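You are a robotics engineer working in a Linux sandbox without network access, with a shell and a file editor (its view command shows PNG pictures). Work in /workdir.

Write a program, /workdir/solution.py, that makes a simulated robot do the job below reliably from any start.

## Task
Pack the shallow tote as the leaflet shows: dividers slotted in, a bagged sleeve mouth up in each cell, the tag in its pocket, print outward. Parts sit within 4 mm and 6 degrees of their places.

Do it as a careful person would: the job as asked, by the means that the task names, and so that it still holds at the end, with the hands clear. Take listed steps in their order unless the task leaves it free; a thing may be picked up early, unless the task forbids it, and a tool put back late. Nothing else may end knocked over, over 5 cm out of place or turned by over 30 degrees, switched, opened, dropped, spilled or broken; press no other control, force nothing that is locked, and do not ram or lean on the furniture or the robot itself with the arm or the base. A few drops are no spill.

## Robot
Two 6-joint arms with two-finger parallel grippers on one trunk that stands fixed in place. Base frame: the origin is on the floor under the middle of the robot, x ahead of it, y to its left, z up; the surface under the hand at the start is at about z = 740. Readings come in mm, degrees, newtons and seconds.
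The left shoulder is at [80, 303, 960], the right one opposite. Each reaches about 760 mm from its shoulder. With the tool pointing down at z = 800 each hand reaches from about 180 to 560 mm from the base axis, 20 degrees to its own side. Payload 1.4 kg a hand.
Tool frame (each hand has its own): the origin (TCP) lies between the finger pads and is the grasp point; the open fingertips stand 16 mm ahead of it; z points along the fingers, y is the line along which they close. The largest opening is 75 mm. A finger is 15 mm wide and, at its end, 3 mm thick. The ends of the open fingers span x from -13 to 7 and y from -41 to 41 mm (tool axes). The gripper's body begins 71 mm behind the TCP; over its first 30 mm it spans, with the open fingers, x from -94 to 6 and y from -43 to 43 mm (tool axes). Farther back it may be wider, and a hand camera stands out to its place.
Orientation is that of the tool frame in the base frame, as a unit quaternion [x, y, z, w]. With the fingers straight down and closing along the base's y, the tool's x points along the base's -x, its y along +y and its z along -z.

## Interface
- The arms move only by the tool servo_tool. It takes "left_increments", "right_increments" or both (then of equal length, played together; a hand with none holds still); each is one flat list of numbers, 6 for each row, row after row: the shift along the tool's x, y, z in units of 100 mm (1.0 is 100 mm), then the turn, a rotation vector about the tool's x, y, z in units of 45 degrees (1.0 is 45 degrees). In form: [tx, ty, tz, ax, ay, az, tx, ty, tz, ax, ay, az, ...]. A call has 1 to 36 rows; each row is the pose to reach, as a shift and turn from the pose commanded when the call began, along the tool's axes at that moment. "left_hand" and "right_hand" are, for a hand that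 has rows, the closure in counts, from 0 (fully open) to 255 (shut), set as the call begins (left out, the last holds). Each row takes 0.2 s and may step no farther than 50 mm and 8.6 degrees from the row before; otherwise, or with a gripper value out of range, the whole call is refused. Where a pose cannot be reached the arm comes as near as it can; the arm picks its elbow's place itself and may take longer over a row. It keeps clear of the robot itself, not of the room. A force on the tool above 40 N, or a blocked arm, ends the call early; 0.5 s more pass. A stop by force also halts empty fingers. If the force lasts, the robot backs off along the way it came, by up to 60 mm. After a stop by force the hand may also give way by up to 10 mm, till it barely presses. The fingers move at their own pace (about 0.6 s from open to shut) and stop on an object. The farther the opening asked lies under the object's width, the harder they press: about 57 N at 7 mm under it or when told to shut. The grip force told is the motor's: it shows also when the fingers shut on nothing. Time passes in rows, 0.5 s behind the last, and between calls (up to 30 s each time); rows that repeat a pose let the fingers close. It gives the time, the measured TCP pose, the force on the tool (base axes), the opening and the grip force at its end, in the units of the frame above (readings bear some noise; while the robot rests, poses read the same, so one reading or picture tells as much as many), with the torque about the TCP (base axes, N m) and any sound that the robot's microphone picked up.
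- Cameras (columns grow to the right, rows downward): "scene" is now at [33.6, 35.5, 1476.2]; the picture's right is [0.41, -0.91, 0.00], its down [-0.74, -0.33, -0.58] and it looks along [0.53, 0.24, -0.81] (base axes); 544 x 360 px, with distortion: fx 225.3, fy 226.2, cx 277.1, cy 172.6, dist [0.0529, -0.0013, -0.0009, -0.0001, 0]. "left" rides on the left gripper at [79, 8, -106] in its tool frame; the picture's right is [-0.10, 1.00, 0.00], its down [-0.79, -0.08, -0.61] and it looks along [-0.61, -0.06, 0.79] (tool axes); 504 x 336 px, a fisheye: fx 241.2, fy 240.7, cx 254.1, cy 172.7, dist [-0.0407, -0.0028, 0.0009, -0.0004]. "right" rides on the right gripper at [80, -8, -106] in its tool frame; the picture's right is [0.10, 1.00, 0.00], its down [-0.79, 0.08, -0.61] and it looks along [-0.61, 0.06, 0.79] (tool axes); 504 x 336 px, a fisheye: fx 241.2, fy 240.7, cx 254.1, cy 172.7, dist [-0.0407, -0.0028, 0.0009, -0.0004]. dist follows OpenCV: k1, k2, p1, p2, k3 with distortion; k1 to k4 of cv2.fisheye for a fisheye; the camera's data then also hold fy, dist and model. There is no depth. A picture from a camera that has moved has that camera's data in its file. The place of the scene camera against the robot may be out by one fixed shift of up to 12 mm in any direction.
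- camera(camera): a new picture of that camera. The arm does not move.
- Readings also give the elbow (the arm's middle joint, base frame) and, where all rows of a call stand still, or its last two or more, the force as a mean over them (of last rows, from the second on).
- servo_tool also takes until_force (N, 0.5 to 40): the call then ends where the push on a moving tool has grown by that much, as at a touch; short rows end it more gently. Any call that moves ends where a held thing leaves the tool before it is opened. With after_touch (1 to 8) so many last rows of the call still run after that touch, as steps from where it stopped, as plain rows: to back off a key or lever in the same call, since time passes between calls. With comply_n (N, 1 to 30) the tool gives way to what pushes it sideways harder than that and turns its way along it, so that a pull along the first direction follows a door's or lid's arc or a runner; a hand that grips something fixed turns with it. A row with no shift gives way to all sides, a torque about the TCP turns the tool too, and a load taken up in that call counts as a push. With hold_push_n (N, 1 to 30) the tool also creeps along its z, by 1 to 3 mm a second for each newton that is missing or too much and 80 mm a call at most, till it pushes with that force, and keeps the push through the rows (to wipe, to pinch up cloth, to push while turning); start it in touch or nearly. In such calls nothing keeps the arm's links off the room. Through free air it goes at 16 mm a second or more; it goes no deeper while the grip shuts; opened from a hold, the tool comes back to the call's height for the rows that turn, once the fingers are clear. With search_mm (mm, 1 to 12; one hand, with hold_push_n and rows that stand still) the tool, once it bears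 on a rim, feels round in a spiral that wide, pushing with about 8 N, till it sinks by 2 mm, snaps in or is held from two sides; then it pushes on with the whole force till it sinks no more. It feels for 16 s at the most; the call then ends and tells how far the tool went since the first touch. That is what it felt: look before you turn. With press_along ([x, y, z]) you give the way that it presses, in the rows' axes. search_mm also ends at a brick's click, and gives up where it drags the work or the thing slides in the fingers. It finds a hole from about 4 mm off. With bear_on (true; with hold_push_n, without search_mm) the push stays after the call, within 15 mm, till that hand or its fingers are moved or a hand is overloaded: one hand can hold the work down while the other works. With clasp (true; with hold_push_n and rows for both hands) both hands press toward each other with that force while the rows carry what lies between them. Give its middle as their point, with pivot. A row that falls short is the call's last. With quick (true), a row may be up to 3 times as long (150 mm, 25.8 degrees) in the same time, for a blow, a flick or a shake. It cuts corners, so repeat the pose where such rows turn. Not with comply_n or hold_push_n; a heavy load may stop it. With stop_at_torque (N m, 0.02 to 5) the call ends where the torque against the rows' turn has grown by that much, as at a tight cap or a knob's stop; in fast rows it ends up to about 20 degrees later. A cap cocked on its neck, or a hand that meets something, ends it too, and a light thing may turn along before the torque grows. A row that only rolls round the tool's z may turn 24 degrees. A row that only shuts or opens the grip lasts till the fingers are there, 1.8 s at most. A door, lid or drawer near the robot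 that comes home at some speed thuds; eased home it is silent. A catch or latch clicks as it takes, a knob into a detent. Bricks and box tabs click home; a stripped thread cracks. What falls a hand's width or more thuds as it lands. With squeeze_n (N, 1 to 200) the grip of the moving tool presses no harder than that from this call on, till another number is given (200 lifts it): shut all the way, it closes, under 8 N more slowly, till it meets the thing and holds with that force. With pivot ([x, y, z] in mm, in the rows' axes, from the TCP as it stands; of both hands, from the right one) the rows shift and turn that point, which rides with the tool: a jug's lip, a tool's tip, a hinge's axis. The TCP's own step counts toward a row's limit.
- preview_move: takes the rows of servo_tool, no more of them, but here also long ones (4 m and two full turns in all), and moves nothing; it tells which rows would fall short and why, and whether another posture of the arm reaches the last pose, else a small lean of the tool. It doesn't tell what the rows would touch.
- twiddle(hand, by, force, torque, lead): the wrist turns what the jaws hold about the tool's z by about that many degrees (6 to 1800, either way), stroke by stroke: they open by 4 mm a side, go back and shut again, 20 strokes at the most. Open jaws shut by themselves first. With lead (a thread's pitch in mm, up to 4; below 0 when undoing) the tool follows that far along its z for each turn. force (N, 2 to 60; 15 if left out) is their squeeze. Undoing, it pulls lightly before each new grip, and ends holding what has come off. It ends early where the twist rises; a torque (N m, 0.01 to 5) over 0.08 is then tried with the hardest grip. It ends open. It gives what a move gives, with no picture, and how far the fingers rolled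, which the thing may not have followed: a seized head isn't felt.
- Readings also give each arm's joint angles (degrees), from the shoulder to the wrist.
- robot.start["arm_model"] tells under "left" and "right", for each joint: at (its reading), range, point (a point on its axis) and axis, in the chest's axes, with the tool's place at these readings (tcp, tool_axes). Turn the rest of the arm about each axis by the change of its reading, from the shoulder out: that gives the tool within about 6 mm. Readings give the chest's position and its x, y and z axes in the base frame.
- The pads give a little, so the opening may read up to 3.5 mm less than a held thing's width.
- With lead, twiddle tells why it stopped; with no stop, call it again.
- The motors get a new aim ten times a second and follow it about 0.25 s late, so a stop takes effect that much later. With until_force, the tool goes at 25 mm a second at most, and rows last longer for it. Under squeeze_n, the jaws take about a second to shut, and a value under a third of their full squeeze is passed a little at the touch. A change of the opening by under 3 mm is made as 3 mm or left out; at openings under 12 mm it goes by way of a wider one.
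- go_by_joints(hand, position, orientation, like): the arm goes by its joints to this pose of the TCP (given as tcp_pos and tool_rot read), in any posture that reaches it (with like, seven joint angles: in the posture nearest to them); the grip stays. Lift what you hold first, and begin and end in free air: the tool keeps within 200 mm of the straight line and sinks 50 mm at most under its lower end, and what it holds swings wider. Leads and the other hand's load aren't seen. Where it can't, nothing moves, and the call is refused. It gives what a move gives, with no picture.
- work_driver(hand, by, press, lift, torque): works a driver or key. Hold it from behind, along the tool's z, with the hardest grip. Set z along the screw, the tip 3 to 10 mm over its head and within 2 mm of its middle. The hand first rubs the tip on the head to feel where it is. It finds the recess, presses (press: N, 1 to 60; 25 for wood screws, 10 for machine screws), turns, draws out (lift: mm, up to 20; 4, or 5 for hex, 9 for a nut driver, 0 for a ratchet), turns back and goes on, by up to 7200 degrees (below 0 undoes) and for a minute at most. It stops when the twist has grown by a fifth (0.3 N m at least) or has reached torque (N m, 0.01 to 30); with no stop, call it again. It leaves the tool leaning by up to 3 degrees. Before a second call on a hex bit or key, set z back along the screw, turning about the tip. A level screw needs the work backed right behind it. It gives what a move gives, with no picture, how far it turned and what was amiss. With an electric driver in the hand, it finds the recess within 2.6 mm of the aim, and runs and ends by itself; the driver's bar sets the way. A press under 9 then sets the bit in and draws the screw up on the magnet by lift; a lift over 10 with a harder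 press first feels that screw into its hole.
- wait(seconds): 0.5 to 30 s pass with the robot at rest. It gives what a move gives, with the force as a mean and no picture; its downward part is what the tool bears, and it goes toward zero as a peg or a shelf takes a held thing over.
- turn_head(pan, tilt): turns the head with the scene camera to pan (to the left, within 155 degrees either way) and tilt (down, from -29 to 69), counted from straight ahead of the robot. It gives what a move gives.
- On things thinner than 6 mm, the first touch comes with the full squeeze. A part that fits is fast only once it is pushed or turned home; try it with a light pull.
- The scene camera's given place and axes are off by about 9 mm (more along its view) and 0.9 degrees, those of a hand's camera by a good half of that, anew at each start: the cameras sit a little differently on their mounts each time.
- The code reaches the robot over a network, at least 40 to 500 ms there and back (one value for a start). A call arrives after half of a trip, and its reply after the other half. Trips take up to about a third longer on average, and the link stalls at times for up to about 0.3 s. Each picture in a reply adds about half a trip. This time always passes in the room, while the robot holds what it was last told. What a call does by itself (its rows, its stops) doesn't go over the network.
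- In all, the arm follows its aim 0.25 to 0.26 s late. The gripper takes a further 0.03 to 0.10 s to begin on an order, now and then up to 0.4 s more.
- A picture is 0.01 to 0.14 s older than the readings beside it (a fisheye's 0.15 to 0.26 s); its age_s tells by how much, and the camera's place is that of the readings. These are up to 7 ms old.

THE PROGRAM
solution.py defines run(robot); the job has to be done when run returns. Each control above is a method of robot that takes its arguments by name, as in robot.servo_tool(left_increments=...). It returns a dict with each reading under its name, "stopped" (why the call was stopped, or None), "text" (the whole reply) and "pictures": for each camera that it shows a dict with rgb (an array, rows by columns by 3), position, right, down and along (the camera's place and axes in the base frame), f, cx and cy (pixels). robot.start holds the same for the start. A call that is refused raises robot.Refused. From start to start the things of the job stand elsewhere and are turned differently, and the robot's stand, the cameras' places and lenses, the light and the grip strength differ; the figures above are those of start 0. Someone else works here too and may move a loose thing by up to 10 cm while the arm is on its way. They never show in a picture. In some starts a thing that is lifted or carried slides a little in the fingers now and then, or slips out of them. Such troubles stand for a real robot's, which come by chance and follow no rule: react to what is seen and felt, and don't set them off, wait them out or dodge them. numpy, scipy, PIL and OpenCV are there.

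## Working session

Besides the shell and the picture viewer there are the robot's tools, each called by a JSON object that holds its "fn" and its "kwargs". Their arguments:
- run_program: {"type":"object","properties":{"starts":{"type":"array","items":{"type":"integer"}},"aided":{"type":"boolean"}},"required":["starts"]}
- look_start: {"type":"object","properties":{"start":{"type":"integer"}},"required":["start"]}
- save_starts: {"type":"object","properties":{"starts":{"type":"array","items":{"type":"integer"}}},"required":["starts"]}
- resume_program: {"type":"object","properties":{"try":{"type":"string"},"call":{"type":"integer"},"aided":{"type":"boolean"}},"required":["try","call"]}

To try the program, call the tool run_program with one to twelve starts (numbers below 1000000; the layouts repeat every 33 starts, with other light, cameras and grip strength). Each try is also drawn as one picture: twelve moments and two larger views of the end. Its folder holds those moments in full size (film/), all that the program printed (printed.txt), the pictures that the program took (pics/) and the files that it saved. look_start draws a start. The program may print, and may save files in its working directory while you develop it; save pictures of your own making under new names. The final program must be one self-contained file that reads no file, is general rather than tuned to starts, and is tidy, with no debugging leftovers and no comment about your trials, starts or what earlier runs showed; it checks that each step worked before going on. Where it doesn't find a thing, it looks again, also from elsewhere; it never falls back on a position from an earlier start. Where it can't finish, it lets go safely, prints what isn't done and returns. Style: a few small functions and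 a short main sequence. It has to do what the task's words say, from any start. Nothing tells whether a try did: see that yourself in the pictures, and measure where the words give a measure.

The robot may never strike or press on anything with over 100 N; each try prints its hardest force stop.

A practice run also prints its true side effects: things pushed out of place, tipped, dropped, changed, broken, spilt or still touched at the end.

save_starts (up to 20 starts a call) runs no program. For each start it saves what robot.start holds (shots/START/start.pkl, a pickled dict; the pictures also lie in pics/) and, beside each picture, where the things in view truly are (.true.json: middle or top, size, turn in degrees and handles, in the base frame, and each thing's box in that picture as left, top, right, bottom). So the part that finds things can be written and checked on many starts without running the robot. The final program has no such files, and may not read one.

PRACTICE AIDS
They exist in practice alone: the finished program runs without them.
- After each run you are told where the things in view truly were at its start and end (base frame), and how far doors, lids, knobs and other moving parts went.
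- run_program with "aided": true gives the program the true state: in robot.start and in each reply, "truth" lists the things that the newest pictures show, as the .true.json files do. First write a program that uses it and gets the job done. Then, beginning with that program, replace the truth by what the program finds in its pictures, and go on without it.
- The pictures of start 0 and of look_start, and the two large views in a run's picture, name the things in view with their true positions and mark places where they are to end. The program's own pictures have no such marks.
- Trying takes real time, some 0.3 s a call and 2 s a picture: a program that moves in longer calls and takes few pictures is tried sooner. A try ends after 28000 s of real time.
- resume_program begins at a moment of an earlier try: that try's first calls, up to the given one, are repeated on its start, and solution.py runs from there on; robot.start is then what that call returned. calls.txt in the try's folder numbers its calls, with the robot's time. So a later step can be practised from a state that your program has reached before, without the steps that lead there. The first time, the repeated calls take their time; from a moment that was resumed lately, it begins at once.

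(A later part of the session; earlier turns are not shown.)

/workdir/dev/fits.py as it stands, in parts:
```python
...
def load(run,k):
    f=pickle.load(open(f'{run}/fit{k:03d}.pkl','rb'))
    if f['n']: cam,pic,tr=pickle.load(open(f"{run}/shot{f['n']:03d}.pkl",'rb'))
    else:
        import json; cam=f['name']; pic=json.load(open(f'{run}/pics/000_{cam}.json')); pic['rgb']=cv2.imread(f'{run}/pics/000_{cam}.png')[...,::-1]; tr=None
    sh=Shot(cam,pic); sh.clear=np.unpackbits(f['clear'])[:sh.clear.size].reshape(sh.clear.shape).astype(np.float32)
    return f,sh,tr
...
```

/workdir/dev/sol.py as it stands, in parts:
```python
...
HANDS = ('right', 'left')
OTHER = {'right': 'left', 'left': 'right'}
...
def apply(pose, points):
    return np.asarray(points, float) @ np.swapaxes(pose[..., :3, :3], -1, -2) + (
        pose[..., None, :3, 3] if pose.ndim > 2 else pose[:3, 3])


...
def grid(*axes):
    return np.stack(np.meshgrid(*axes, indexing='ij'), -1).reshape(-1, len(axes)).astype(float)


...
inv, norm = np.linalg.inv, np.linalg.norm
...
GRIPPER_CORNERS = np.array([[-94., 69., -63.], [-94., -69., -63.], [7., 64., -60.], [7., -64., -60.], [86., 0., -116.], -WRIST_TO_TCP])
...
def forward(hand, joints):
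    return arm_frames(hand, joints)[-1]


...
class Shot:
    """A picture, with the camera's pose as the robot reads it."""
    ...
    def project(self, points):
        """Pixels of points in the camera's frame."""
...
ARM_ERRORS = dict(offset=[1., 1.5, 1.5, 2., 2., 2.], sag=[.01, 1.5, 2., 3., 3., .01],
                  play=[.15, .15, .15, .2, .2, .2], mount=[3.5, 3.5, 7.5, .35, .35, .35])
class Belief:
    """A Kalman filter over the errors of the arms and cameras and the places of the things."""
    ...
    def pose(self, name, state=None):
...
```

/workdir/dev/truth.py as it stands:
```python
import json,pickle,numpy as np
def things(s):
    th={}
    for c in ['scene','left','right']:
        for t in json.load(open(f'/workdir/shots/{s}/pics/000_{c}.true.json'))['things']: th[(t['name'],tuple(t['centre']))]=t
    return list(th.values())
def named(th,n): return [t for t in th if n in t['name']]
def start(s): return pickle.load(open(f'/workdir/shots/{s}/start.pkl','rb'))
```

View /tmp/a.png

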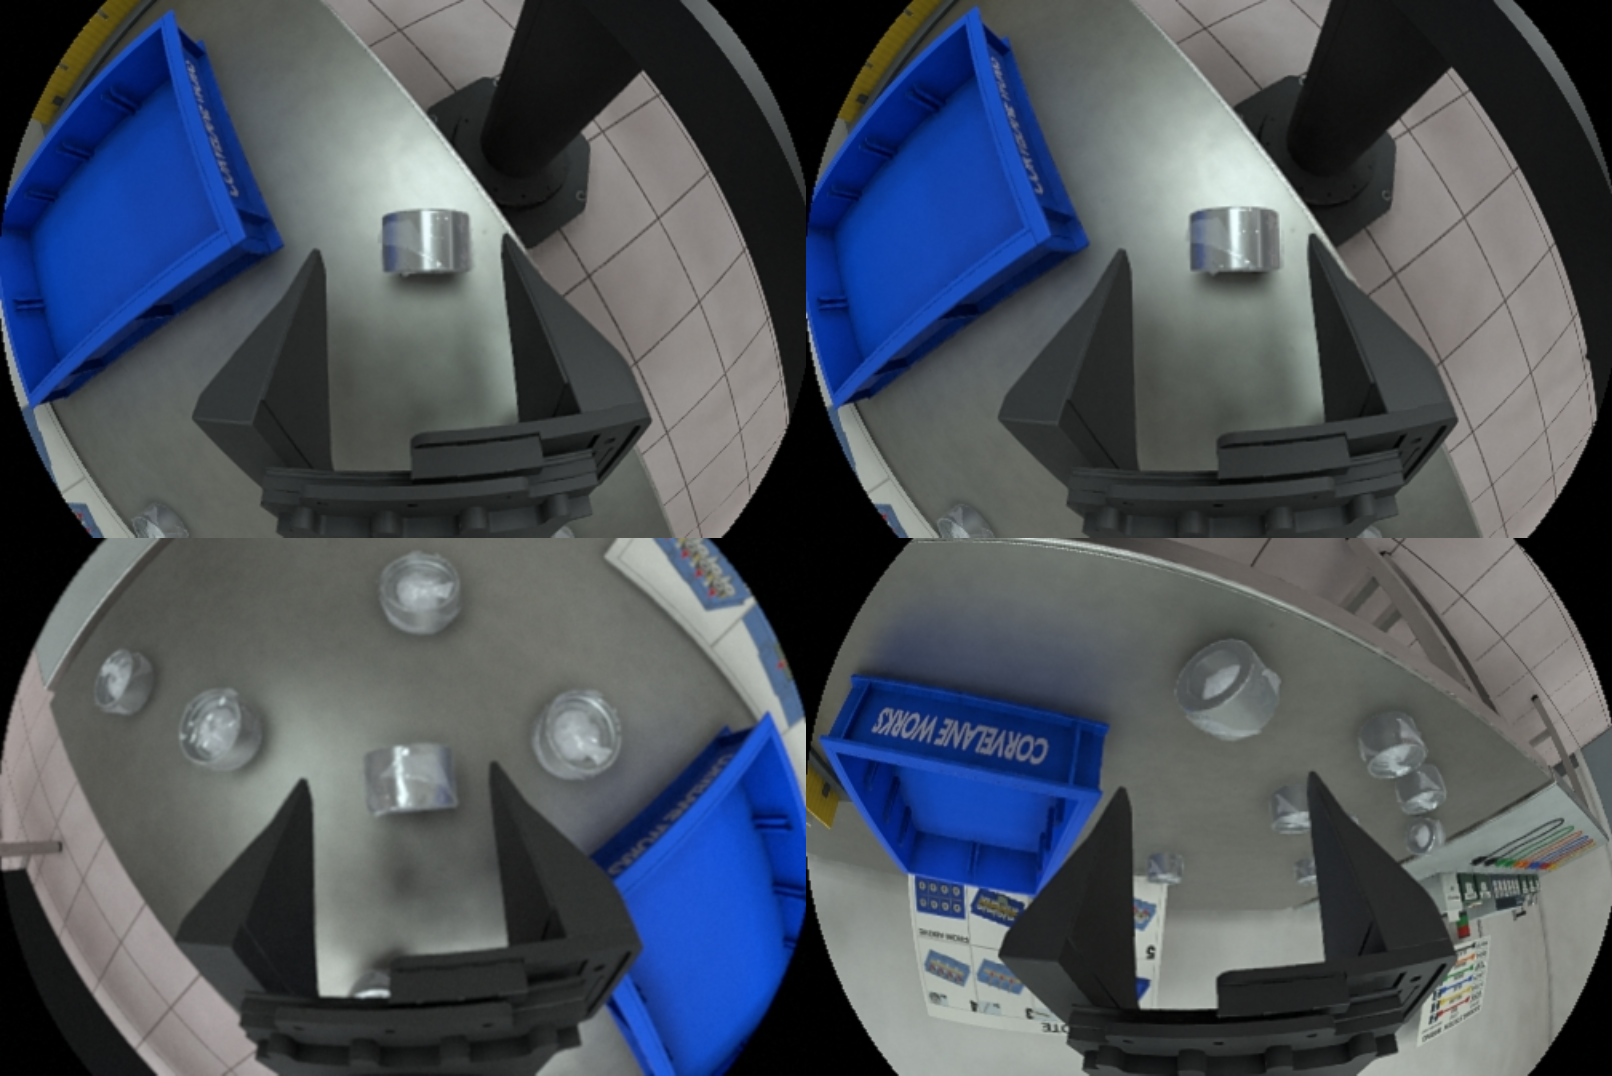

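```bash
cd /workdir; ls runs/039_start16/film runs/039_start28/film; sed -n 92,100p runs/039_start16/calls.txt | cut -c1-300; cat src/a_geo.py | sed -n 60,162p; python - <<'E'
import pickle
for f in ('runs/039_start16/shot094.pkl','runs/039_start16/shot101.pkl','runs/039_start28/shot079.pkl'):
    cam,p,t=pickle.load(open(f,'rb'))
    print([(x['centre'],x['tilt']) for x in t if 'sleeve' in x['name']])
E
```

```text
runs/039_start16/film:
00_0s.png
01_36s.png
02_78s.png
03_121s.png
04_184s.png
05_246s.png
06_319s.png
07_429s.png
08_534s.png
09_603s.png
10_640s.png
11_674s.png

runs/039_start28/film:
00_0s.png
01_41s.png
02_80s.png
03_140s.png
04_217s.png
05_292s.png
06_385s.png
07_510s.png
08_628s.png
09_722s.png
10_767s.png
11_809s.png
92 228.7 s servo_tool
93 232.7 s servo_tool
94 232.8 s camera
95 235.1 s servo_tool
96 236.7 s servo_tool
97 238.1 s servo_tool
98 239.5 s servo_tool
99 244.9 s servo_tool
100 246.0 s turn_head
    pose[..., :3, :3] = Rotation.from_rotvec(np.radians(vector[..., 3:])).as_matrix()
    return pose


def untwist(pose):
    rotation = Rotation.from_matrix(pose[..., :3, :3]).as_rotvec(degrees=True)
    return np.concatenate([pose[..., :3, 3], rotation], -1)


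def apply(pose, points):
    return np.asarray(points, float) @ np.swapaxes(pose[..., :3, :3], -1, -2) + (
        pose[..., None, :3, 3] if pose.ndim > 2 else pose[:3, 3])


def angle_of(x, y):
    return np.degrees(np.arctan2(y, x))


def wrap(angle):
    return (angle + 180.) % 360. - 180.


def grid(*axes):
    return np.stack(np.meshgrid(*axes, indexing='ij'), -1).reshape(-1, len(axes)).astype(float)


def slope(function, at, step=.01):
    """Value and Jacobian of a function that maps rows to rows."""
    values = function(at + step * np.eye(len(at) + 1, len(at), -1))
    return values[0], (values[1:] - values[0]).T / step


def unit(vectors):
    return vectors / (norm(vectors, axis=-1, keepdims=True) + 1e-9)


inv, norm = np.linalg.inv, np.linalg.norm


# ---------------------------------------------------------------- arm kinematics

UPPER_ARM, FOREARM, FOREARM_BEND, WRIST = 264., 252.2, 13.76, 74.
WRIST_TO_TCP, HAND_CAMERA = np.array([44., 0., 166.3]), np.array([79., 0., -106.])
JOINT_LOW = np.array([-110., -88., 2., -88., -88., -118.])
JOINT_HIGH = np.array([110., 118., 175., 88., 88., 118.])
DECK_LOW, DECK_HIGH = np.array([-90., -440., 800.]), np.array([160., 440., 870.])
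GRIPPER_CORNERS = np.array([[-94., 69., -63.], [-94., -69., -63.], [7., 64., -60.], [7., -64., -60.], [86., 0., -116.], -WRIST_TO_TCP])
CORNER_RADII = np.array([0., 0., 0., 0., 20., 40.])


def arm_base(hand):
    return np.array([60., 300. * SIDE[hand], 960.])


def nearer_hand(point):
    return 'left' if point[Y] > 0. else 'right'


def arm_frames(hand, joints):
    """Poses of the shoulder, the elbow, the two wrist joints and the tool."""
    swing, raised, bent, pitch, side, roll = np.moveaxis(joints, -1, 0)
    shoulder = shift(*arm_base(hand)) @ turn(Z, swing) @ shift(20.) @ turn(Y, raised)
    elbow = shoulder @ shift(z=UPPER_ARM) @ turn(Y, bent - FOREARM_BEND)
    wrist = elbow @ shift(z=FOREARM) @ turn(Y, pitch + FOREARM_BEND)
    flange = wrist @ shift(z=WRIST) @ turn(X, -side) @ turn(Z, -roll)
    return shoulder, elbow, wrist, flange, flange @ shift(*WRIST_TO_TCP)


def forward(hand, joints):
    return arm_frames(hand, joints)[-1]


def inverse(hand, tool):
    """Joint angles for a tool pose, and the room left to the nearest limit (in about mm)."""
    flange = tool[..., :3, 3] - tool[..., :3, :3] @ WRIST_TO_TCP - arm_base(hand)
    swing = angle_of(flange[..., X], flange[..., Y])
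    axes = turn(Z, -swing) @ tool
    pitch = angle_of(-axes[..., Z, Z], -axes[..., X, Z])
    side = np.degrees(np.arcsin(np.clip(axes[..., Y, Z], -1, 1)))
    roll = angle_of(axes[..., Y, Y], -axes[..., Y, X])
    out = norm(flange[..., :2], axis=-1) - 20. + WRIST * np.sin(np.radians(pitch))
    up = flange[..., Z] + WRIST * np.cos(np.radians(pitch))
    span = np.hypot(out, up)
    bend = np.arccos(np.clip((span ** 2 - UPPER_ARM ** 2 - FOREARM ** 2) / (2 * UPPER_ARM * FOREARM), -1, 1))
    raised = angle_of(up, out) - angle_of(UPPER_ARM + FOREARM * np.cos(bend), FOREARM * np.sin(bend))
    bent = np.degrees(bend) + FOREARM_BEND
    joints = np.stack([swing, raised, bent, 180. + pitch - raised - bent, side, roll], -1)
    limits = 2.5 * np.minimum(joints - JOINT_LOW, JOINT_HIGH - joints).min(-1)
    return joints, np.minimum(np.minimum(UPPER_ARM + FOREARM - span, out - 150.), limits)


def room(hand, tool):
    """The room to the arm's limits, and between its gripper and the deck that the arms stand on."""
    deck = (abs(apply(tool, GRIPPER_CORNERS)) - DECK_HIGH).max(-1) - CORNER_RADII
    return np.minimum(inverse(hand, tool)[1], deck.min(-1))


def gravity_torques(hand, joints):
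    """Relative load of the arm's weight on each joint."""
    def height(angles):
        _, elbow, wrist, _, tool = arm_frames(hand, angles)
        return 1.5 * elbow[..., Z, 3] + 1.2 * wrist[..., Z, 3] + (tool @ shift(-44., 0., -110.))[..., Z, 3]
    return -slope(height, joints)[1] * np.degrees(.001)
[([459.0, 260.0, 755.0], 0), ([330.0, 125.0, 764.0], 90), ([340.0, 271.0, 755.0], 0), ([380.0, 361.0, 755.0], 0), ([665.0, 198.0, 755.0], 0), ([455.0, 470.0, 764.0], 90), ([493.0, 348.0, 755.0], 0), ([629.0, 411.0, 755.0], 0)]
[([459.0, 260.0, 755.0], 0), ([330.0, 125.0, 764.0], 90), ([340.0, 271.0, 755.0], 0), ([380.0, 361.0, 755.0], 0), ([665.0, 198.0, 755.0], 0), ([455.0, 470.0, 764.0], 90), ([493.0, 348.0, 755.0], 0), ([629.0, 411.0, 755.0], 0)]
[([326.0, -1.0, 764.0], 90), ([438.0, 249.0, 764.0], 90), ([377.0, 359.0, 755.0], 0), ([527.0, 331.0, 755.0], 0), ([295.0, 245.0, 755.0], 0), ([338.0, 471.0, 755.0], 0), ([525.0, 202.0, 755.0], 0), ([330.0, 164.0, 755.0], 0)]
```

View /workdir/runs/039_start16/film.png

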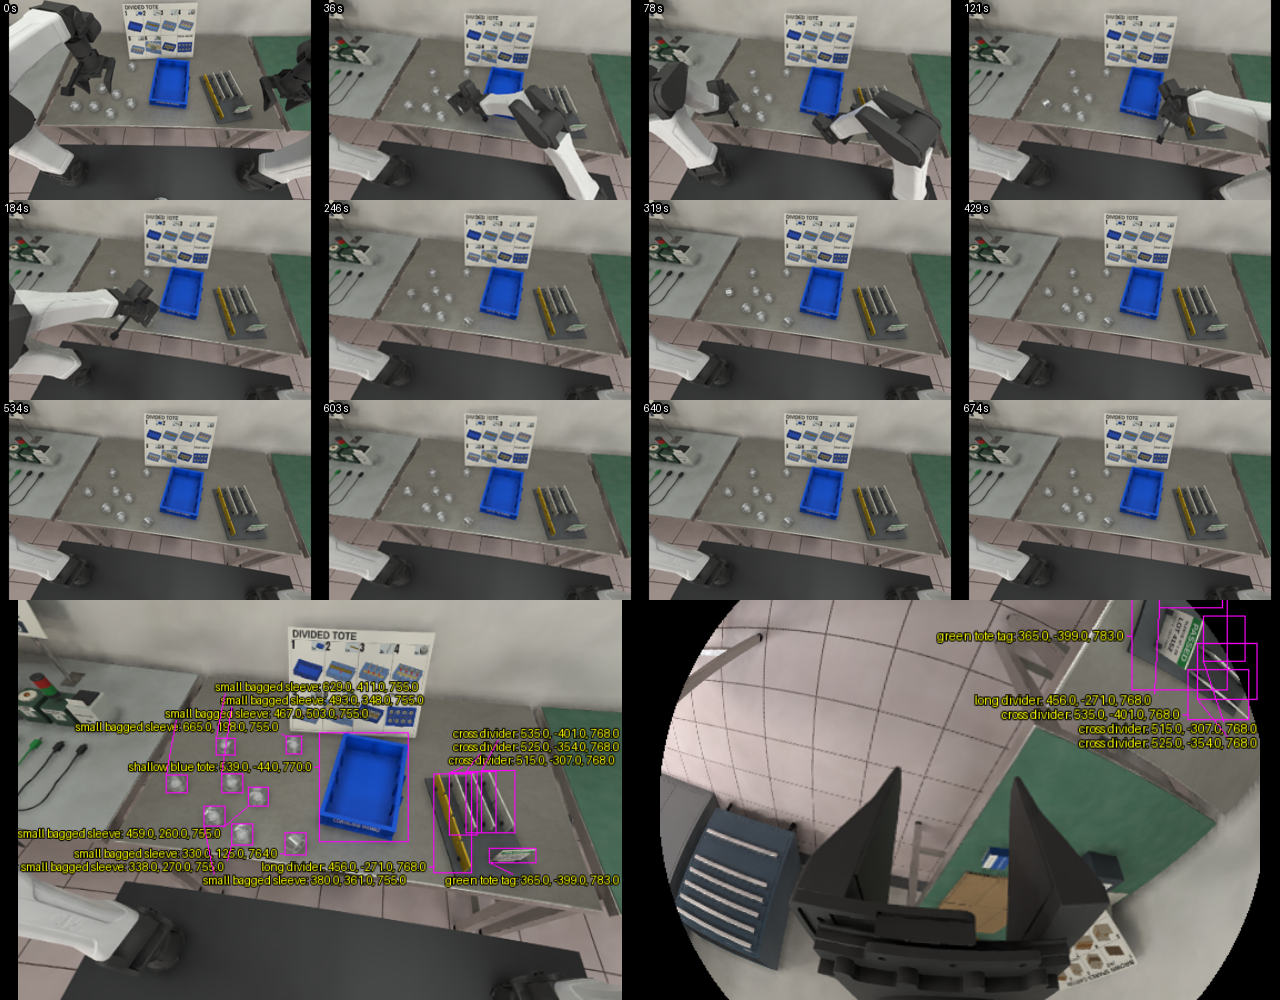

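```bash
cd /workdir; python dev/build.py - ; grep -n -E "^\[[0-9]+ t[0-9]+\] (==|f[0-9]+ [lr] part)" runs/036_start127/log.txt | sed -n 1,60p | cut -c1-110; cat dev/viz.py | head -60; sed -n 1,251p src/c_vision.py | grep -n -A75 "^class Belief"
```

```text
3:[0 t0] == survey step 0
13:[6 t20] == take_flat step 0
21:[13 t36] == insert_flat step 0
32:[21 t57] f15 l part ok W(166) 156 0.84/0.81 [1.1 0.1 -6.1 0.3 4.6 0.2] m1.3 seat [-1.6 -5.1 70.9 -0.5 5.2 -
34:[21 t57] f17 r part ok 51 0.98/0.98 [0.1 0 -0.1 -0.3 0 0] m0.5 seat [-1.6 -5.1 70.8 -0.7 5.3 -0.4] err [0 0
35:[21 t57] == slot_in step 0
48:[29 t70] f27 l part ok 157 0.81/0.31 [-0.2 -0.1 1.2 0.2 0 0] m0.9 seat [-0.2 0 1 -0.1 -0.3 -0.1] err [0 1 0
50:[29 t70] f29 r part FAIL 21 0.40/0.40 [0 0 0 0.1 0 0] m0.6 seat [-0.1 0.1 0.9 -0.1 -0.4 -0.1] err [0 1 0] t
51:[29 t70] f30 r part FAIL 21 0.40/0.40 [0 0 0 0.1 0 0] m0.6 seat [-0.1 0.1 0.9 -0.1 -0.4 -0.1] err [0 1 0] t
54:[31 t76] == check_seated step 0
59:[33 t76] f35 l part ok 184 0.84/0.42 [0.4 -0.3 1 1.3 -0.2 0.2] m1.5 seat [0.4 -0.3 1 1.2 -0.2 0.2] err [0 1
60:[33 t76] f36 r part ok 147 0.89/0.89 [-0.2 -0.3 -0.2 0.1 0.2 -0.1] m0.5 seat [0.4 -0.6 0.8 1.3 0 0] err [0 
61:[33 t76] == take_flat step 1
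70:[41 t99] == insert_flat step 1
80:[47 t111] f45 l part ok 108 0.78/0.56 [-0.3 0.1 0.7 0.2 -0.5 0] m0.6 seat [3 -2.4 75.5 -0.4 -0.5 0.1] err [
83:[47 t111] f48 r part ok 44 0.85/0.76 [0.4 -0.2 0 -0.4 0.2 -0.1] m1.4 seat [3.3 -2.5 75.5 -0.9 -0.4 0.1] err
84:[47 t111] == slot_in step 1
103:[59 t128] f62 l part ok 83 0.77/0.33 [-0.2 0.1 -0.3 0.1 -0.3 0] m0.6 seat [0 -0.6 0.1 -0.1 -0.3 -0.1] err 
106:[59 t128] f65 r part FAIL 0 0.00/0.00 [0 0 0 0 0 0] m0.0 seat [0 -0.6 0.1 -0.1 -0.3 -0.1] err [-1 0 0] til
107:[59 t128] f66 r part FAIL 0 0.00/0.00 [0 0 0 0 0 0] m0.0 seat [0 -0.6 0.1 -0.1 -0.3 -0.1] err [-1 0 0] til
110:[61 t134] == check_seated step 1
115:[63 t134] f71 l part ok 102 0.81/0.33 [-0.4 -0.1 1 0.8 0 -0.1] m1.0 seat [-0.4 -0.1 0.9 0.8 0 -0.1] err [-
116:[63 t134] f72 r part ok 103 0.97/0.97 [0.1 0 -0.1 -1 -0.1 0] m1.3 seat [-0.3 -0.2 0.8 -0.2 -0.1 -0.1] err 
117:[63 t134] == take_flat step 2
125:[70 t150] == insert_flat step 2
135:[76 t157] f81 l part ok 104 0.76/0.53 [-0.9 0.2 1 0.2 0 0] m0.8 seat [-4.5 0.2 79.4 0.4 -0.1 0.1] err [-2 
138:[76 t157] f84 r part ok 46 0.92/0.91 [0.4 0 0 -0.3 0 0.1] m0.9 seat [-4.2 0.2 79.4 0.1 -0.1 0.2] err [-1 0
139:[76 t157] == slot_in step 2
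155:[86 t171] f96 l part ok 87 0.81/0.32 [-1.5 -0.2 0.7 0.1 0 -0.1] m1.2 seat [-0.3 -0.6 0.7 0.3 -0.1 -0.1] er
158:[86 t171] f99 r part ok 22 0.96/0.96 [0 0 0 0 0 0] m0.1 seat [-0.3 -0.6 0.7 0.3 -0.1 -0.1] err [-3 -1 1] t
161:[88 t177] == check_seated step 2
166:[90 t177] f104 l part ok 103 0.82/0.33 [-0.8 -0.3 1.3 0.8 0 -0.1] m1.2 seat [-0.7 -0.3 1.2 0.8 0 -0.1] err
167:[90 t177] f105 r part ok 97 0.82/0.82 [0 0.2 0.4 0 -0.1 0.1] m0.5 seat [-0.8 -0.1 1.6 0.9 -0.1 0] err [-3 
168:[90 t177] == survey step 3
173:[94 t194] == plan_drag step 3
174:[94 t194] == take_sleeve step 3
177:[97 t203] f108 l part ok 118 0.69/0.67 [-4.7 -4.2 -0.2 0 0.1 0] m0.8 at [322.4 160.5 769.9] err [-7 -2 0] 
179:[99 t206] f109 l part ok 117 0.68/0.67 [-0.3 -1.4 0.4 0.1 0.1 0] m1.2 at [322.1 159.7 770.1] err [-7 -3 0]
182:[101 t210] == set_down step 3
187:[105 t221] == plan_drag step 3
188:[105 t221] == take_sleeve step 3
193:[108 t228] f112 l part ok 110 0.64/0.56 [-4.1 -6.7 0.3 0 -0.1 0] m1.0 at [330.6 56.1 770.2] err [-8 -4 0] 
195:[110 t231] f113 l part ok 132 0.77/0.73 [0.1 -1 1.1 -0.1 -0.2 -0.1] m1.3 at [330.3 56.2 770.7] err [-9 -4 
199:[113 t237] == set_down step 3
204:[117 t248] == plan_drag step 3
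205:[117 t248] == drag_tote step 3
218:[127 t270] == take_flat step 3
226:[134 t286] == insert_flat step 3
236:[140 t297] f126 l part ok 109 0.79/0.56 [0.2 0.2 1.3 0.2 -0.5 0] m0.8 seat [-3.3 0 82.9 0.2 -0.8 0.2] err 
239:[140 t297] f129 r part ok 33 0.89/0.78 [0.5 -0.1 0.2 -0.3 0.2 0] m1.3 seat [-2.9 0 83.1 -0.1 -0.7 0.2] err
240:[140 t297] == slot_in step 3
256:[150 t312] f141 l part ok 87 0.84/0.82 [-0.8 0 -0.1 0.1 0 0] m0.7 seat [-1 -0.3 -0.2 -0.1 -0.3 -0.1] err [
259:[150 t312] f144 r part FAIL 0 0.00/0.00 [0 0 0 0 0 0] m0.0 seat [-1 -0.3 -0.2 -0.1 -0.3 -0.1] err [-1 -1 0
260:[150 t312] f145 r part FAIL 0 0.00/0.00 [0 0 0 0 0 0] m0.0 seat [-1 -0.3 -0.2 -0.1 -0.3 -0.1] err [-1 -1 0
263:[152 t318] == check_seated step 3
268:[154 t318] f150 l part ok 101 0.84/0.78 [-0.7 -0.2 0.6 0.9 0 -0.2] m1.1 seat [-0.7 -0.2 0.6 0.9 0 -0.1] er
269:[154 t318] f151 r part ok 94 0.98/0.97 [0.1 0.2 0.2 -1 -0.2 0.1] m1.4 seat [-0.7 0 0.7 -0.1 -0.2 -0.1] err
270:[154 t318] == take_sleeve step 4
276:[159 t335] f154 l part ok 129 0.75/0.62 [-3.9 -3.2 -0.3 0.1 -0.1 0] m0.8 at [521.4 195.9 769.7] err [-4 -6
278:[161 t338] f155 l part ok 123 0.71/0.55 [-0.5 -1.6 0.3 0 0 -0.1] m1.3 at [521.2 195.9 769.9] err [-4 -6 0]
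import cv2,numpy as np
def overlay(sol,shot,pose,model,clear=None,scale=2,im=None,col=(0,0,255)):
    if im is None:
        im=shot.rgb[...,::-1].copy()
        if clear is not None: im=im*(.6+.4*clear[...,None])
        im=cv2.resize(im.astype(np.uint8),None,fx=scale,fy=scale,interpolation=cv2.INTER_CUBIC)
    E=model.edges(np.linalg.inv(pose)[:3,3]); px=shot.project(sol.apply(pose,E[:,:3]))
    for u,v in (px+.5)*scale-.5:
        if 0<=u<im.shape[1]-1 and 0<=v<im.shape[0]-1: im[int(round(v)),int(round(u))]=col; 
        if scale>=2 and 0<=u<im.shape[1]-2 and 0<=v<im.shape[0]-2: cv2.circle(im,(int(round(u)),int(round(v))),1,col,-1)
    return im
151:class Belief:
152-    """A Kalman filter over the errors of the arms and cameras and the places of the things."""
153-
154-    def __init__(self, start):
155-        sigmas = {(hand, error): sigma for hand in HANDS for error, sigma in ARM_ERRORS.items()}
156-        sigmas.update(scene=[6., 6., 9., .8, .8, .8], tote=[1.] * 3, stand=[1.] * 3, part=[1.] * 6)
157-        ends = np.cumsum([len(sigma) for sigma in sigmas.values()])
158-        self.index = {key: slice(end - len(sigma), end) for (key, sigma), end in zip(sigmas.items(), ends)}
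159-        self.mean, self.cov = np.zeros(ends[-1]), np.diag(np.concatenate(list(sigmas.values())) ** 2)
160-        self.mount = {hand: inv(tool_reading(start, hand)) @ Shot(hand, start['pictures'][hand]).told for hand in HANDS}
161-        self.joints = {hand: inverse(hand, tool_reading(start, hand))[0] for hand in HANDS}
162-        self.anchor, self.part = None, np.eye(4)
163-
164-    def __getitem__(self, key):
165-        return self.mean[self.index[key]].copy()
166-
167-    def loosen(self, key, sigma, keep=1.):
168-        """Adds doubt to some values, and keeps only a share of what was known of them."""
169-        where = self.index[key]
170-        self.mean[where] *= keep
171-        self.cov[where] *= keep
172-        self.cov[:, where] *= keep
173-        self.cov[where, where] += np.diag(np.square(sigma))
174-
175-    def reset(self, key, value, sigma):
176-        self.loosen(key, sigma, keep=0.)
177-        self.mean[self.index[key]] = value
178-
179-    def track(self, anchor, pose, sigma):
180-        """Follows the part that lies at this pose in the frame of a hand or a thing."""
181-        self.anchor, self.part = anchor, pose
182-        self.reset('part', 0., sigma)
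183-
184-    def moved(self, hand, reading):
185-        joints = inverse(hand, reading)[0]
186-        keep = np.exp(-np.sqrt(norm(joints - self.joints[hand]) / 15.))
187-        self.loosen((hand, 'play'), np.sqrt(1 - keep ** 2) * np.array(ARM_ERRORS['play']), keep)
188-        self.joints[hand] = joints
189-
190-    def joint_errors(self, hand, joints, state):
191-        offset, sag, play = (state[..., self.index[hand, error]] for error in ('offset', 'sag', 'play'))
192-        return offset + play + sag * gravity_torques(hand, joints)
193-
194-    def pose(self, name, state=None):
195-        state = self.mean if state is None else state
196-        if name in HANDS:
197-            return forward(name, self.joints[name] + self.joint_errors(name, self.joints[name], state))
198-        if name == 'part':
199-            anchor = self.pose(self.anchor, state) if self.anchor else np.eye(4)
200-            return anchor @ self.part @ twist(state[..., self.index[name]])
201-        return on_table(state[..., self.index[name]])
202-
203-    def camera(self, shot, state=None):
204-        state = self.mean if state is None else state
205-        if shot.camera not in HANDS:
206-            return shot.told @ twist(state[..., self.index['scene']])
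207-        return self.pose(shot.camera, state) @ self.mount[shot.camera] @ twist(state[..., self.index[shot.camera, 'mount']])
208-
209-    def relative(self, shot, name):
210-        """A thing's pose in the camera's frame, and how it depends on the state."""
211-        def seen(state):
212-            return inv(self.camera(shot, state)) @ self.pose(name, state)
213-        pose = seen(self.mean)
214-        return pose, slope(lambda states: untwist(inv(pose) @ seen(states)), self.mean)[1]
215-
216-    def fit(self, shot, name, model):
217-        pose, jacobian = self.relative(shot, name)
218-        return fit_edges(shot, model, pose, jacobian @ self.cov @ jacobian.T + LEAST_DOUBT)
219-
220-    def observe(self, shot, name, model, evenness=.6, doubts=()):
221-        """Fits a model to the picture and takes a sound result in. Tells if it did.
222-
223-        The further doubts are allowed for only where they lead to a clearly better fit.
224-        """
225-        def worth(fit, most_surprise):
226-            return fit.found * (fit.share >= model.least_share and fit.even_share >= evenness * model.least_share
```

```bash
cd /workdir; cat > /tmp/g.py <<'E'
import sys,pickle,cv2,numpy as np
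sys.path.insert(0,'dev'); import sol
from sol import *
ims=[]
start=None
for k in map(int,sys.argv[2:]):
    f=pickle.load(open(f'{sys.argv[1]}/fit{k:03d}.pkl','rb'))
    cam,p,t=pickle.load(open(f'{sys.argv[1]}/shot{f["n"]:03d}.pkl','rb'))
    shot=Shot(cam,p); hand=OTHER[cam]
    b=Belief.__new__(Belief)
    sigmas = {(h, e): s for h in HANDS for e, s in ARM_ERRORS.items()}
    sigmas.update(scene=[6., 6., 9., .8, .8, .8], tote=[1.] * 3, stand=[1.] * 3, part=[1.] * 6)
    ends = np.cumsum([len(s) for s in sigmas.values()])
    b.index = {key: slice(e - len(s), e) for (key, s), e in zip(sigmas.items(), ends)}
    b.mean=f['mean']; b.joints=f['joints']; tool=b.pose(hand)
    T=inv(f['camera'])@tool; print(k,'eye in tool',inv(T)[:3,3].round())
    c=shot.project(apply(T,[[-30,0,-60]]))[0]; S=5
    im=cv2.resize(np.clip(255*(shot.rgb[...,::-1]/255.)**.55,0,255).astype(np.uint8),None,fx=S,fy=S,interpolation=cv2.INTER_CUBIC)
    for pts,col in ((GRIPPER_CORNERS[:4],(0,0,255)),(grid([-94,6],[-43,43],[-71,-101]),(0,255,0)),([[0,0,0]],(255,0,255))):
        for u,v in (shot.project(apply(T,pts))+.5)*S-.5: cv2.circle(im,(int(u),int(v)),3,col,-1)
    x,y=(c*S).astype(int); im=cv2.copyMakeBorder(im,400,400,400,400,0)[y+400-260:y+400+260,x+400-330:x+400+330]
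    ims.append(im)
cv2.imwrite('/tmp/a.png',np.vstack([np.hstack(ims[i:i+2]) for i in range(0,len(ims),2)]))
E
python /tmp/g.py runs/036_start127 29 65 99 144
```

```text
29 eye in tool [ -99. -131.  233.]
65 eye in tool [ -33. -125.  235.]
99 eye in tool [ -55. -101.  214.]
144 eye in tool [  -5. -135.  218.]Traceback (most recent call last):
  File "/tmp/g.py", line 23, in <module>
    cv2.imwrite('/tmp/a.png',np.vstack([np.hstack(ims[i:i+2]) for i in range(0,len(ims),2)]))
                                        ~~~~~~~~~^^^^^^^^^^^^
    return _nx.concatenate(arrs, 1, dtype=dtype, casting=casting)
           ~~~~~~~~~~~~~~~^^^^^^^^^^^^^^^^^^^^^^^^^^^^^^^^^^^^^^^
ValueError: all the input array dimensions except for the concatenation axis must match exactly, but along dimension 0, the array at index 0 has size 206 and the array at index 1 has size 0
```

View /tmp/a.png

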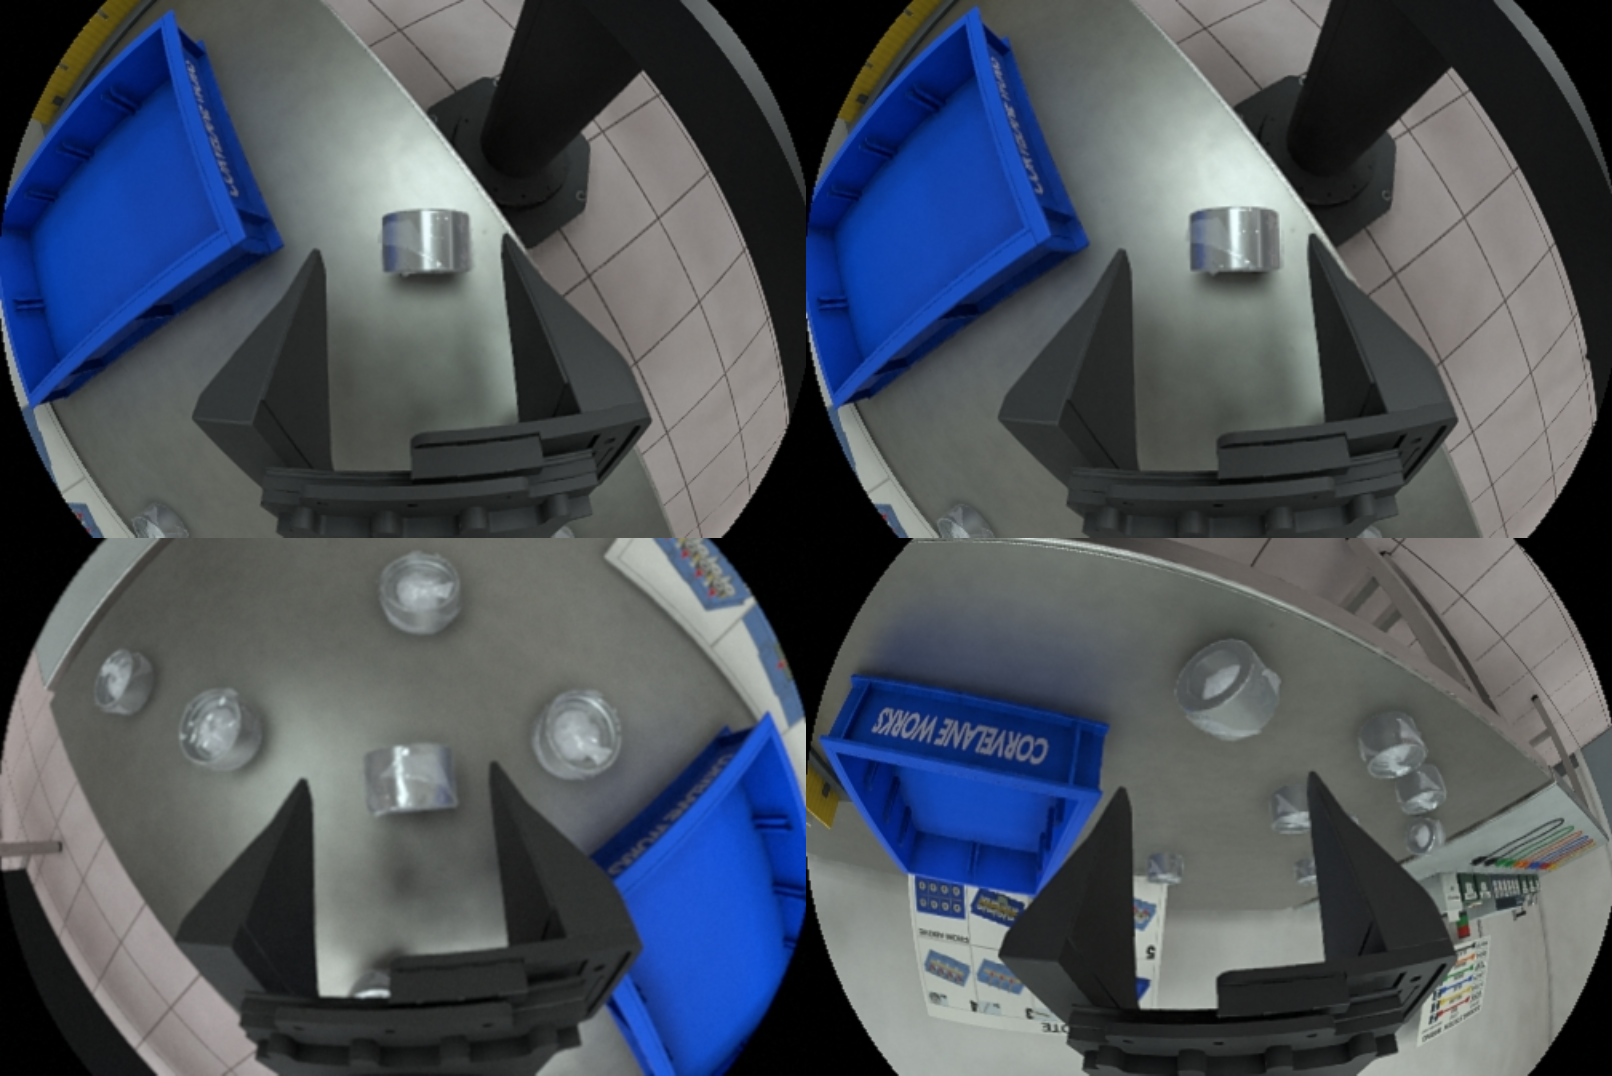

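```bash
cd /workdir; python - <<'E'
import sys,pickle,numpy as np
sys.path.insert(0,'dev'); import sol
from sol import *
np.set_printoptions(suppress=True,precision=2)
for k in (29,65):
    f=pickle.load(open(f'runs/036_start127/fit{k:03d}.pkl','rb'))
    cam,p,t=pickle.load(open(f'runs/036_start127/shot{f["n"]:03d}.pkl','rb'))
    print(f['n'],cam,f['name'],f['camera'][:3,3],p['position'],{h:(j,forward(h,j)[:3,3]) for h,j in f['joints'].items()})
E
sed -n 40,52p runs/036_start127/log.txt | cut -c1-140
```

```text
27 right part [ 478.83 -159.6   834.03] [ 484.1 -161.9  835.6] {'right': (array([26.26, 50.42, 78.76, 28.98, 23.62, 47.43]), array([503.43, -40.06, 786.68])), 'left': (array([-38.93,   6.67, 100.1 ,  40.58,   3.65,   6.94]), array([370.89,  55.69, 983.08]))}
57 right part [366.52   7.67 842.04] [361.3  17.4 845.5] {'right': (array([ 38.14,  52.72,  73.45,  34.26, -18.03, -47.95]), array([478.86,   3.02, 785.62])), 'left': (array([ -8.77,  26.71,  62.41,  77.31, -31.37, -67.57]), array([ 469.17,  184.41, 1025.09]))}
[25 t66] f20 r tote ok 79 1.00/1.00 [0.6 1.5 -0.6 0.1 0 0.2] m1.1 [504.8 -13.1 78.3]
[25 t66] f21 r tote ok 49 0.61/0.61 [0 0.2 0.2 0 0 0] m1.1 [504.7 -13.2 78.3]
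[26 t70] mv r 12 [498 -47 778] miss [-1.1 0.6 3.4] [-0.2 -0.3 0] room 73 w 3.0 c
[29 t70] f22 r tote ok 51 1.00/1.00 [0.4 1 -0.4 0.1 0 0.1] m0.8 [504.6 -13.2 78.3]
[29 t70] f23 r tote FAIL 30 0.49/0.47 [-0.8 0 0 0 0 -0.1] m0.8 [504.6 -13.2 78.3]
[29 t70] f24 s tote ok 41 1.00/1.00 [-0.2 -0.2 0 0 0 0] m0.5 [504.7 -13.4 78.4]
[29 t70] f25 l tote ok 128 0.98/0.97 [-0.4 0.1 -0.7 0.3 0.2 0] m1.5 [505.8 -14.5 78.2]
[29 t70] f26 l tote ok 72 0.71/0.60 [0 0.1 0 0 0 0] m0.3 [505.8 -14.5 78.2]
[29 t70] f27 l part ok 157 0.81/0.31 [-0.2 -0.1 1.2 0.2 0 0] m0.9 seat [-0.2 0 1 -0.1 -0.3 -0.1] err [0 1 0] tilt 0/0
[29 t70] f28 s part ok 47 0.90/0.90 [0.2 0.3 -0.1 0.1 -0.1 0] m0.7 seat [-0.1 0.1 0.9 -0.1 -0.4 -0.1] err [0 1 0] tilt 0/0
[29 t70] f29 r part FAIL 21 0.40/0.40 [0 0 0 0.1 0 0] m0.6 seat [-0.1 0.1 0.9 -0.1 -0.4 -0.1] err [0 1 0] tilt 0/0
[29 t70] f30 r part FAIL 21 0.40/0.40 [0 0 0 0.1 0 0] m0.6 seat [-0.1 0.1 0.9 -0.1 -0.4 -0.1] err [0 1 0] tilt 0/0
[30 t74] grip right 14.0 14.1
```

```bash
cd /workdir; python /tmp/g.py runs/036_start127 27 62 96 141
```

```text
27 eye in tool [-230.  274. -156.]
62 eye in tool [ -35.  309. -305.]
96 eye in tool [  51.  306. -301.]
141 eye in tool [ -19.  283. -314.]
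```

View /tmp/a.png

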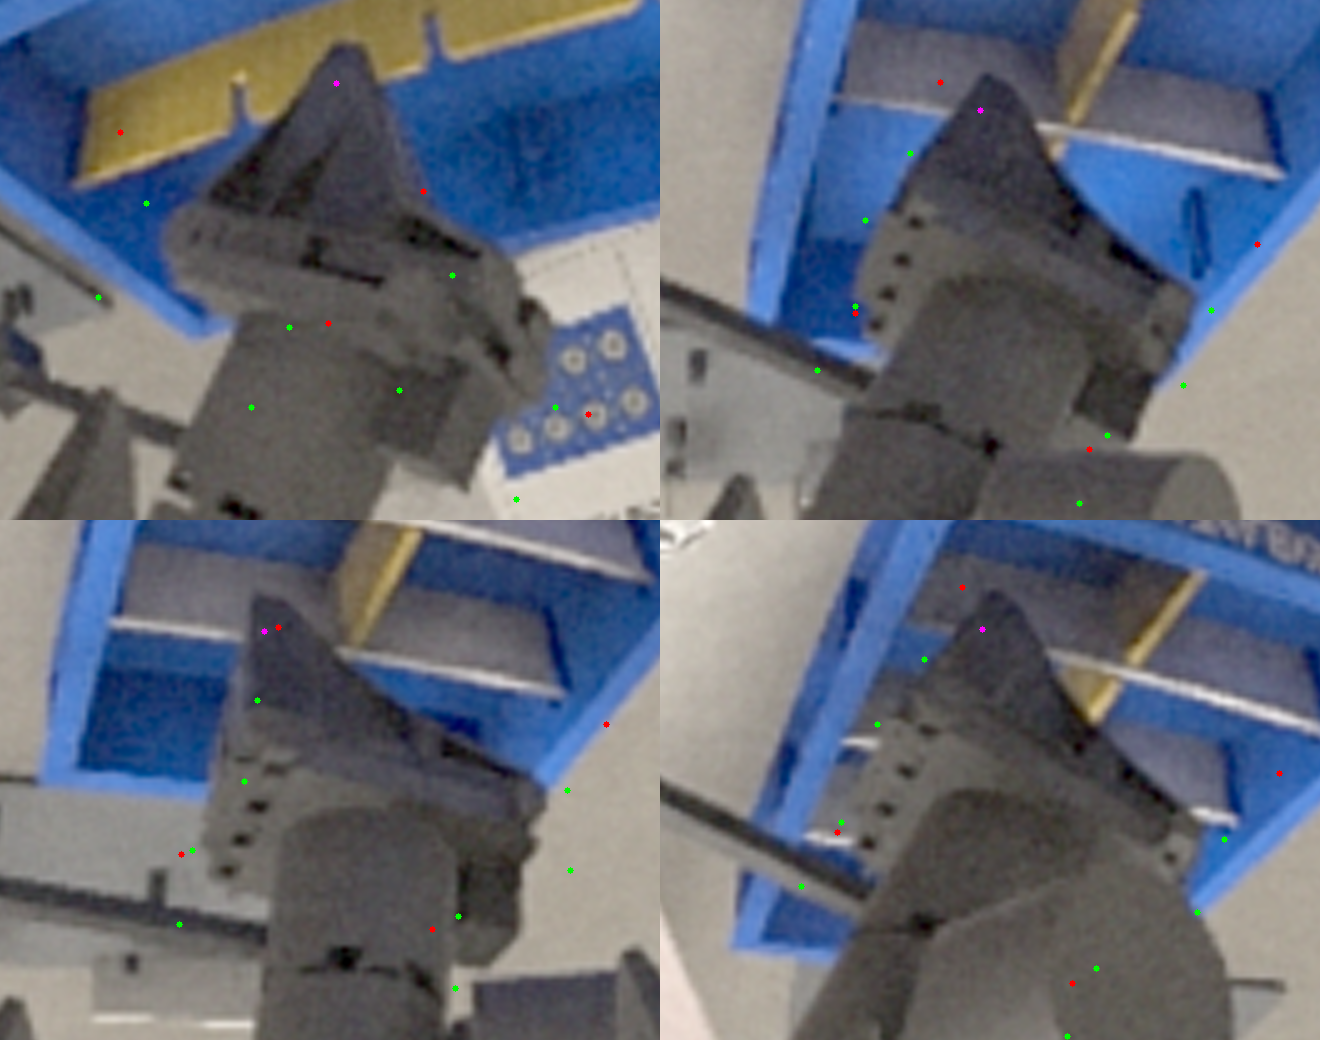

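```bash
cd /workdir; cat dev/simplan.py; cat dev/ed.py; cp -r src /tmp/src_before; (time python dev/simplan.py 0 16 > /tmp/sp_a0.txt) 2>&1 | grep real & (python dev/simplan.py 16 33 > /tmp/sp_a1.txt); wait; cat /tmp/sp_a0.txt /tmp/sp_a1.txt | cut -c1-200
```

```text
"""Offline walk through the planner. usage: simplan.py first last [perturb seed]"""
import sys,time; sys.path.insert(0,'/workdir/dev')
import sol; from sol import *
import truth; from data import L
np.set_printoptions(precision=0,suppress=True,linewidth=200)
import pickle; BACKS=pickle.load(open("/workdir/dev/backs.pkl","rb"))
class R: pass
OUT=[]
def make(s,rng=None):
    r=R(); r.start=truth.start(s); b=Bench(r); l=L[s]
    b.belief.reset('tote',l['tote'],[1,1,1]); b.belief.reset('stand',l['stand'],[1,1,1]); b.loose=[upright_sleeve(p) for p in l['sleeves']]
    c=apply(b.tote,outline(TOTE_HALF))[:,0]; near=min(c.min(),apply(b.belief.pose('stand'),outline(STAND_HALF))[:,0].min(),min(p[0,3] for p in b.loose)-24)
    b.sleeves_hand='left' if l['stand'][1]<l['tote'][1] else 'right'; ys=[p[1,3] for p in b.loose]+list(apply(b.belief.pose('stand'),outline(STAND_HALF))[:,1]); mid=(min(ys)+max(ys))/2
    b.bounds=np.array([[max([f for f in (140,185,232,280,330) if f<near+4]),mid-560],[max(c.max(),BACKS[s]-25),mid+560]])
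    if rng is not None:
        for _ in range(200):
            t=np.array(l['tote'])+rng.uniform(-1,1,3)*[70,70,12]; T=on_table(t)
            if standing_room(b,T).min()>-12 and gap_to(T,TOTE_HALF,np.array(b.loose)[:,:2,3]).min()>30: b.belief.reset('tote',t,[1,1,1]); break
    return b
def park(b,spots,totes):
  for spot in spots:
    for pick in table_picks(b,spot):
        place=parking_place(b,pick,totes)
        if place:
            b.loose=[p for p in b.loose if p is not spot]+[place.sleeve]; return f'P{pick.hand[0]}{np.degrees(np.arccos(-pick.grasp[0,0])):.0f}'
  raise Trouble('no parking '+' '.join(OUT)+str([(p[:2,3].round(),len(table_picks(b,p))) for p in spots]))
def walk(b,rng):
    out=OUT; out.clear()
    when=rng.integers(0,26) if sys.argv[3:] else -1
    while b.todo:
        if len(b.placed)==when:
            for _ in range(200):
                t=b.belief['tote']+rng.uniform(-1,1,3)*[70,70,12]; T=on_table(t)
                if standing_room(b,T).min()>-12 and (not b.loose or gap_to(T,TOTE_HALF,np.array(b.loose)[:,:2,3]).min()>30): b.belief.reset('tote',t,[1,1,1]); out.append('!'); break
        for k in range(12):
            if in_reach(b,0,b.tote[None],ENOUGH_ROOM)[0] and not hemmed_in(b): break
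            d=plan_drag(b); hit=sleeves_in_the_way(b,d.whole_path).any(0)
            if hit.any(): out.append(park(b,[p for p,h in zip(b.loose,hit) if h],d.whole_path))
            else:
                e=d.totes[-1]; t=np.r_[e[:2,3],angle_of(*e[:2,0])]; old=b.belief['tote']; b.belief.reset('tote',t+rng.normal(size=3)*[3,3,1.5],[1,1,1])
                out.append(f'D{d.hand[0]}{len(d.totes)}({t[0]-old[0]:.0f},{t[1]-old[1]:.0f},{wrap(t[2]-old[2]):.0f})')
        else: raise Trouble('drag loop '+' '.join(out))
        if b.todo[0].part is SLEEVE:
            p=direct_pick(b)
            if not p:
                out.append('R'+park(b,next_sleeves(b),b.tote[None])); p=direct_pick(b)
                if not p: raise Trouble('no pick '+' '.join(out))
            b.loose=[q for q in b.loose if q is not p.sleeve]; out.append('s' if p.hand=='left' else 'S')
        else: out.append('f' if ranked_ways(b)[0].hand=='right' else 'F')
        st=b.todo.pop(0); b.placed.append(st); b.in_stand=[p for p in b.in_stand if p is not st.part]
    return ' '.join(out)
if __name__=='__main__':
    for s in range(int(sys.argv[1]),int(sys.argv[2])):
        rng=np.random.default_rng(s+100*int((sys.argv[3:] or [0])[0])); t0=time.time(); b=make(s,rng if sys.argv[3:] else None)
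        try: o=walk(b,rng)
        except Trouble as t: o=f'FAIL at {len(b.placed)}: {t} tote {b.belief["tote"]} loose {[p[:2,3].round().tolist() for p in b.loose]}'
        print(s,o,'%.0fs'%(time.time()-t0),flush=True)
def sub(f,*pairs):
    p=f if f.startswith('/') else '/workdir/src/'+f; s=open(p).read()
    for a,b in zip(pairs[::2],pairs[1::2]):
        assert a in s,(f,a); s=s.replace(a,b)
    open(p,'w').write(s)
def between(f,a,b,new):
    p=f if f.startswith('/') else '/workdir/src/'+f; s=open(p).read(); i=s.index(a); j=s.index(b,i+1) if b else len(s)
    open(p,'w').write(s[:i]+new+s[j:])
real	0m39.852s
0 Pl0 Dl16(-120,-60,112) f f f f s s s s s s s RPl44 s f 3s
1 f f f f s s s s s s s s f 1s
2 Dr2(-15,-15,8) f f f Pl0 Dl11(-30,60,-75) f s s s s s s RPl51 s RPl51 s f 3s
3 F Pl0 Dr4(-30,-30,22) f f f s s s s s s s RPl35 s f 3s
4 F f Pr25 Dr5(-15,0,30) f f s s s s s s s s f 2s
5 f f f Pl17 Pl0 Dl12(-90,75,-82) f s s s s s s s RPl35 s f 3s
6 F f f Pl17 Dr3(-15,-30,8) f s S s s s s s RPl17 s Dl9(-75,0,-60) f 3s
7 f f f f s s Dr8(-30,45,-52) s s s S s RPl51 s f 2s
8 f f Dr4(0,15,22) f f s s s s s s s S f 2s
9 f f f f s s Pl0 Dr6(-45,60,-38) s s s S s RPr17 S f 3s
10 Pl9 Dr9(-120,0,0) f f f f s s s s s s s RPl35 s Dr7(30,-30,-45) f 3s
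11 Pl9 Dr4(-45,-45,15) f f f f s s s s s s RPl44 s RPl35 s f 2s
12 f f Dl14(-45,30,98) f f s s s s s s s s f 1s
13 f f f Pl0 Pl0 Pl0 Dr14(-45,120,-98) f s s s s s s RPl35 s RPl35 s f 4s
14 f f f f Pl9 Pl0 Pl9 Dr7(-75,90,-8) s s s s s s s RPl44 s Dr10(45,0,-68) f 5s
15 f f f f s s s s s s s RPl17 s f 1s
16 f f f Pl0 Dl10(-120,75,-68) f s s s s s s RPl44 s RPl35 s f 3s
17 f f f f s s s s s S s RPl35 s f 1s
18 f f f f s s Pl0 Dr6(-75,75,22) s s s s S RPl35 s f 3s
19 f Dr4(45,-30,22) f f f s s s s s s s s Dl11(-15,-15,-75) f 2s
20 f f f Pl0 Pl9 Pl0 Dr10(-30,135,-22) f s s s s s s s s f 5s
21 f f Pl0 Dr4(-45,-15,0) f f s s s s s s RPl44 s RPl35 s f 3s
22 Pl0 Dr10(-135,-45,22) f f f f s s s s s RPl51 s RPl44 s RPl44 s f 2s
23 F f Dr3(30,-15,-15) f f s s s s s s s s Dl9(0,90,-60) F 2s
24 f f f f S s s Pl17 Dr5(-45,15,30) s s s RPl35 S RPl17 s f 3s
25 f f Dr2(-15,0,-8) f f s s s s s s s s Dr3(-15,-15,15) f 2s
26 f f f f s s s Dr4(-45,45,0) s s s s s f 1s
27 Dr4(-45,45,-15) f f f f s s s s s s RPl51 s RPl35 s Dr9(15,-45,-60) f 2s
28 f f f Pl0 Dr8(-105,0,-15) f s s s s s s s s f 3s
29 f f Dr8(-75,60,52) f f s s s s s s s s f 1s
30 F f f f s s s s s s RPl44 s RPl35 s f 0s
31 F f f f s s s s s s s RPl35 s Dl11(0,0,75) F 1s
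32 Dr6(-75,-30,22) f f f f s s Pl9 Dr5(-45,60,-15) s s s s RPl51 s RPl35 s f 3s
```

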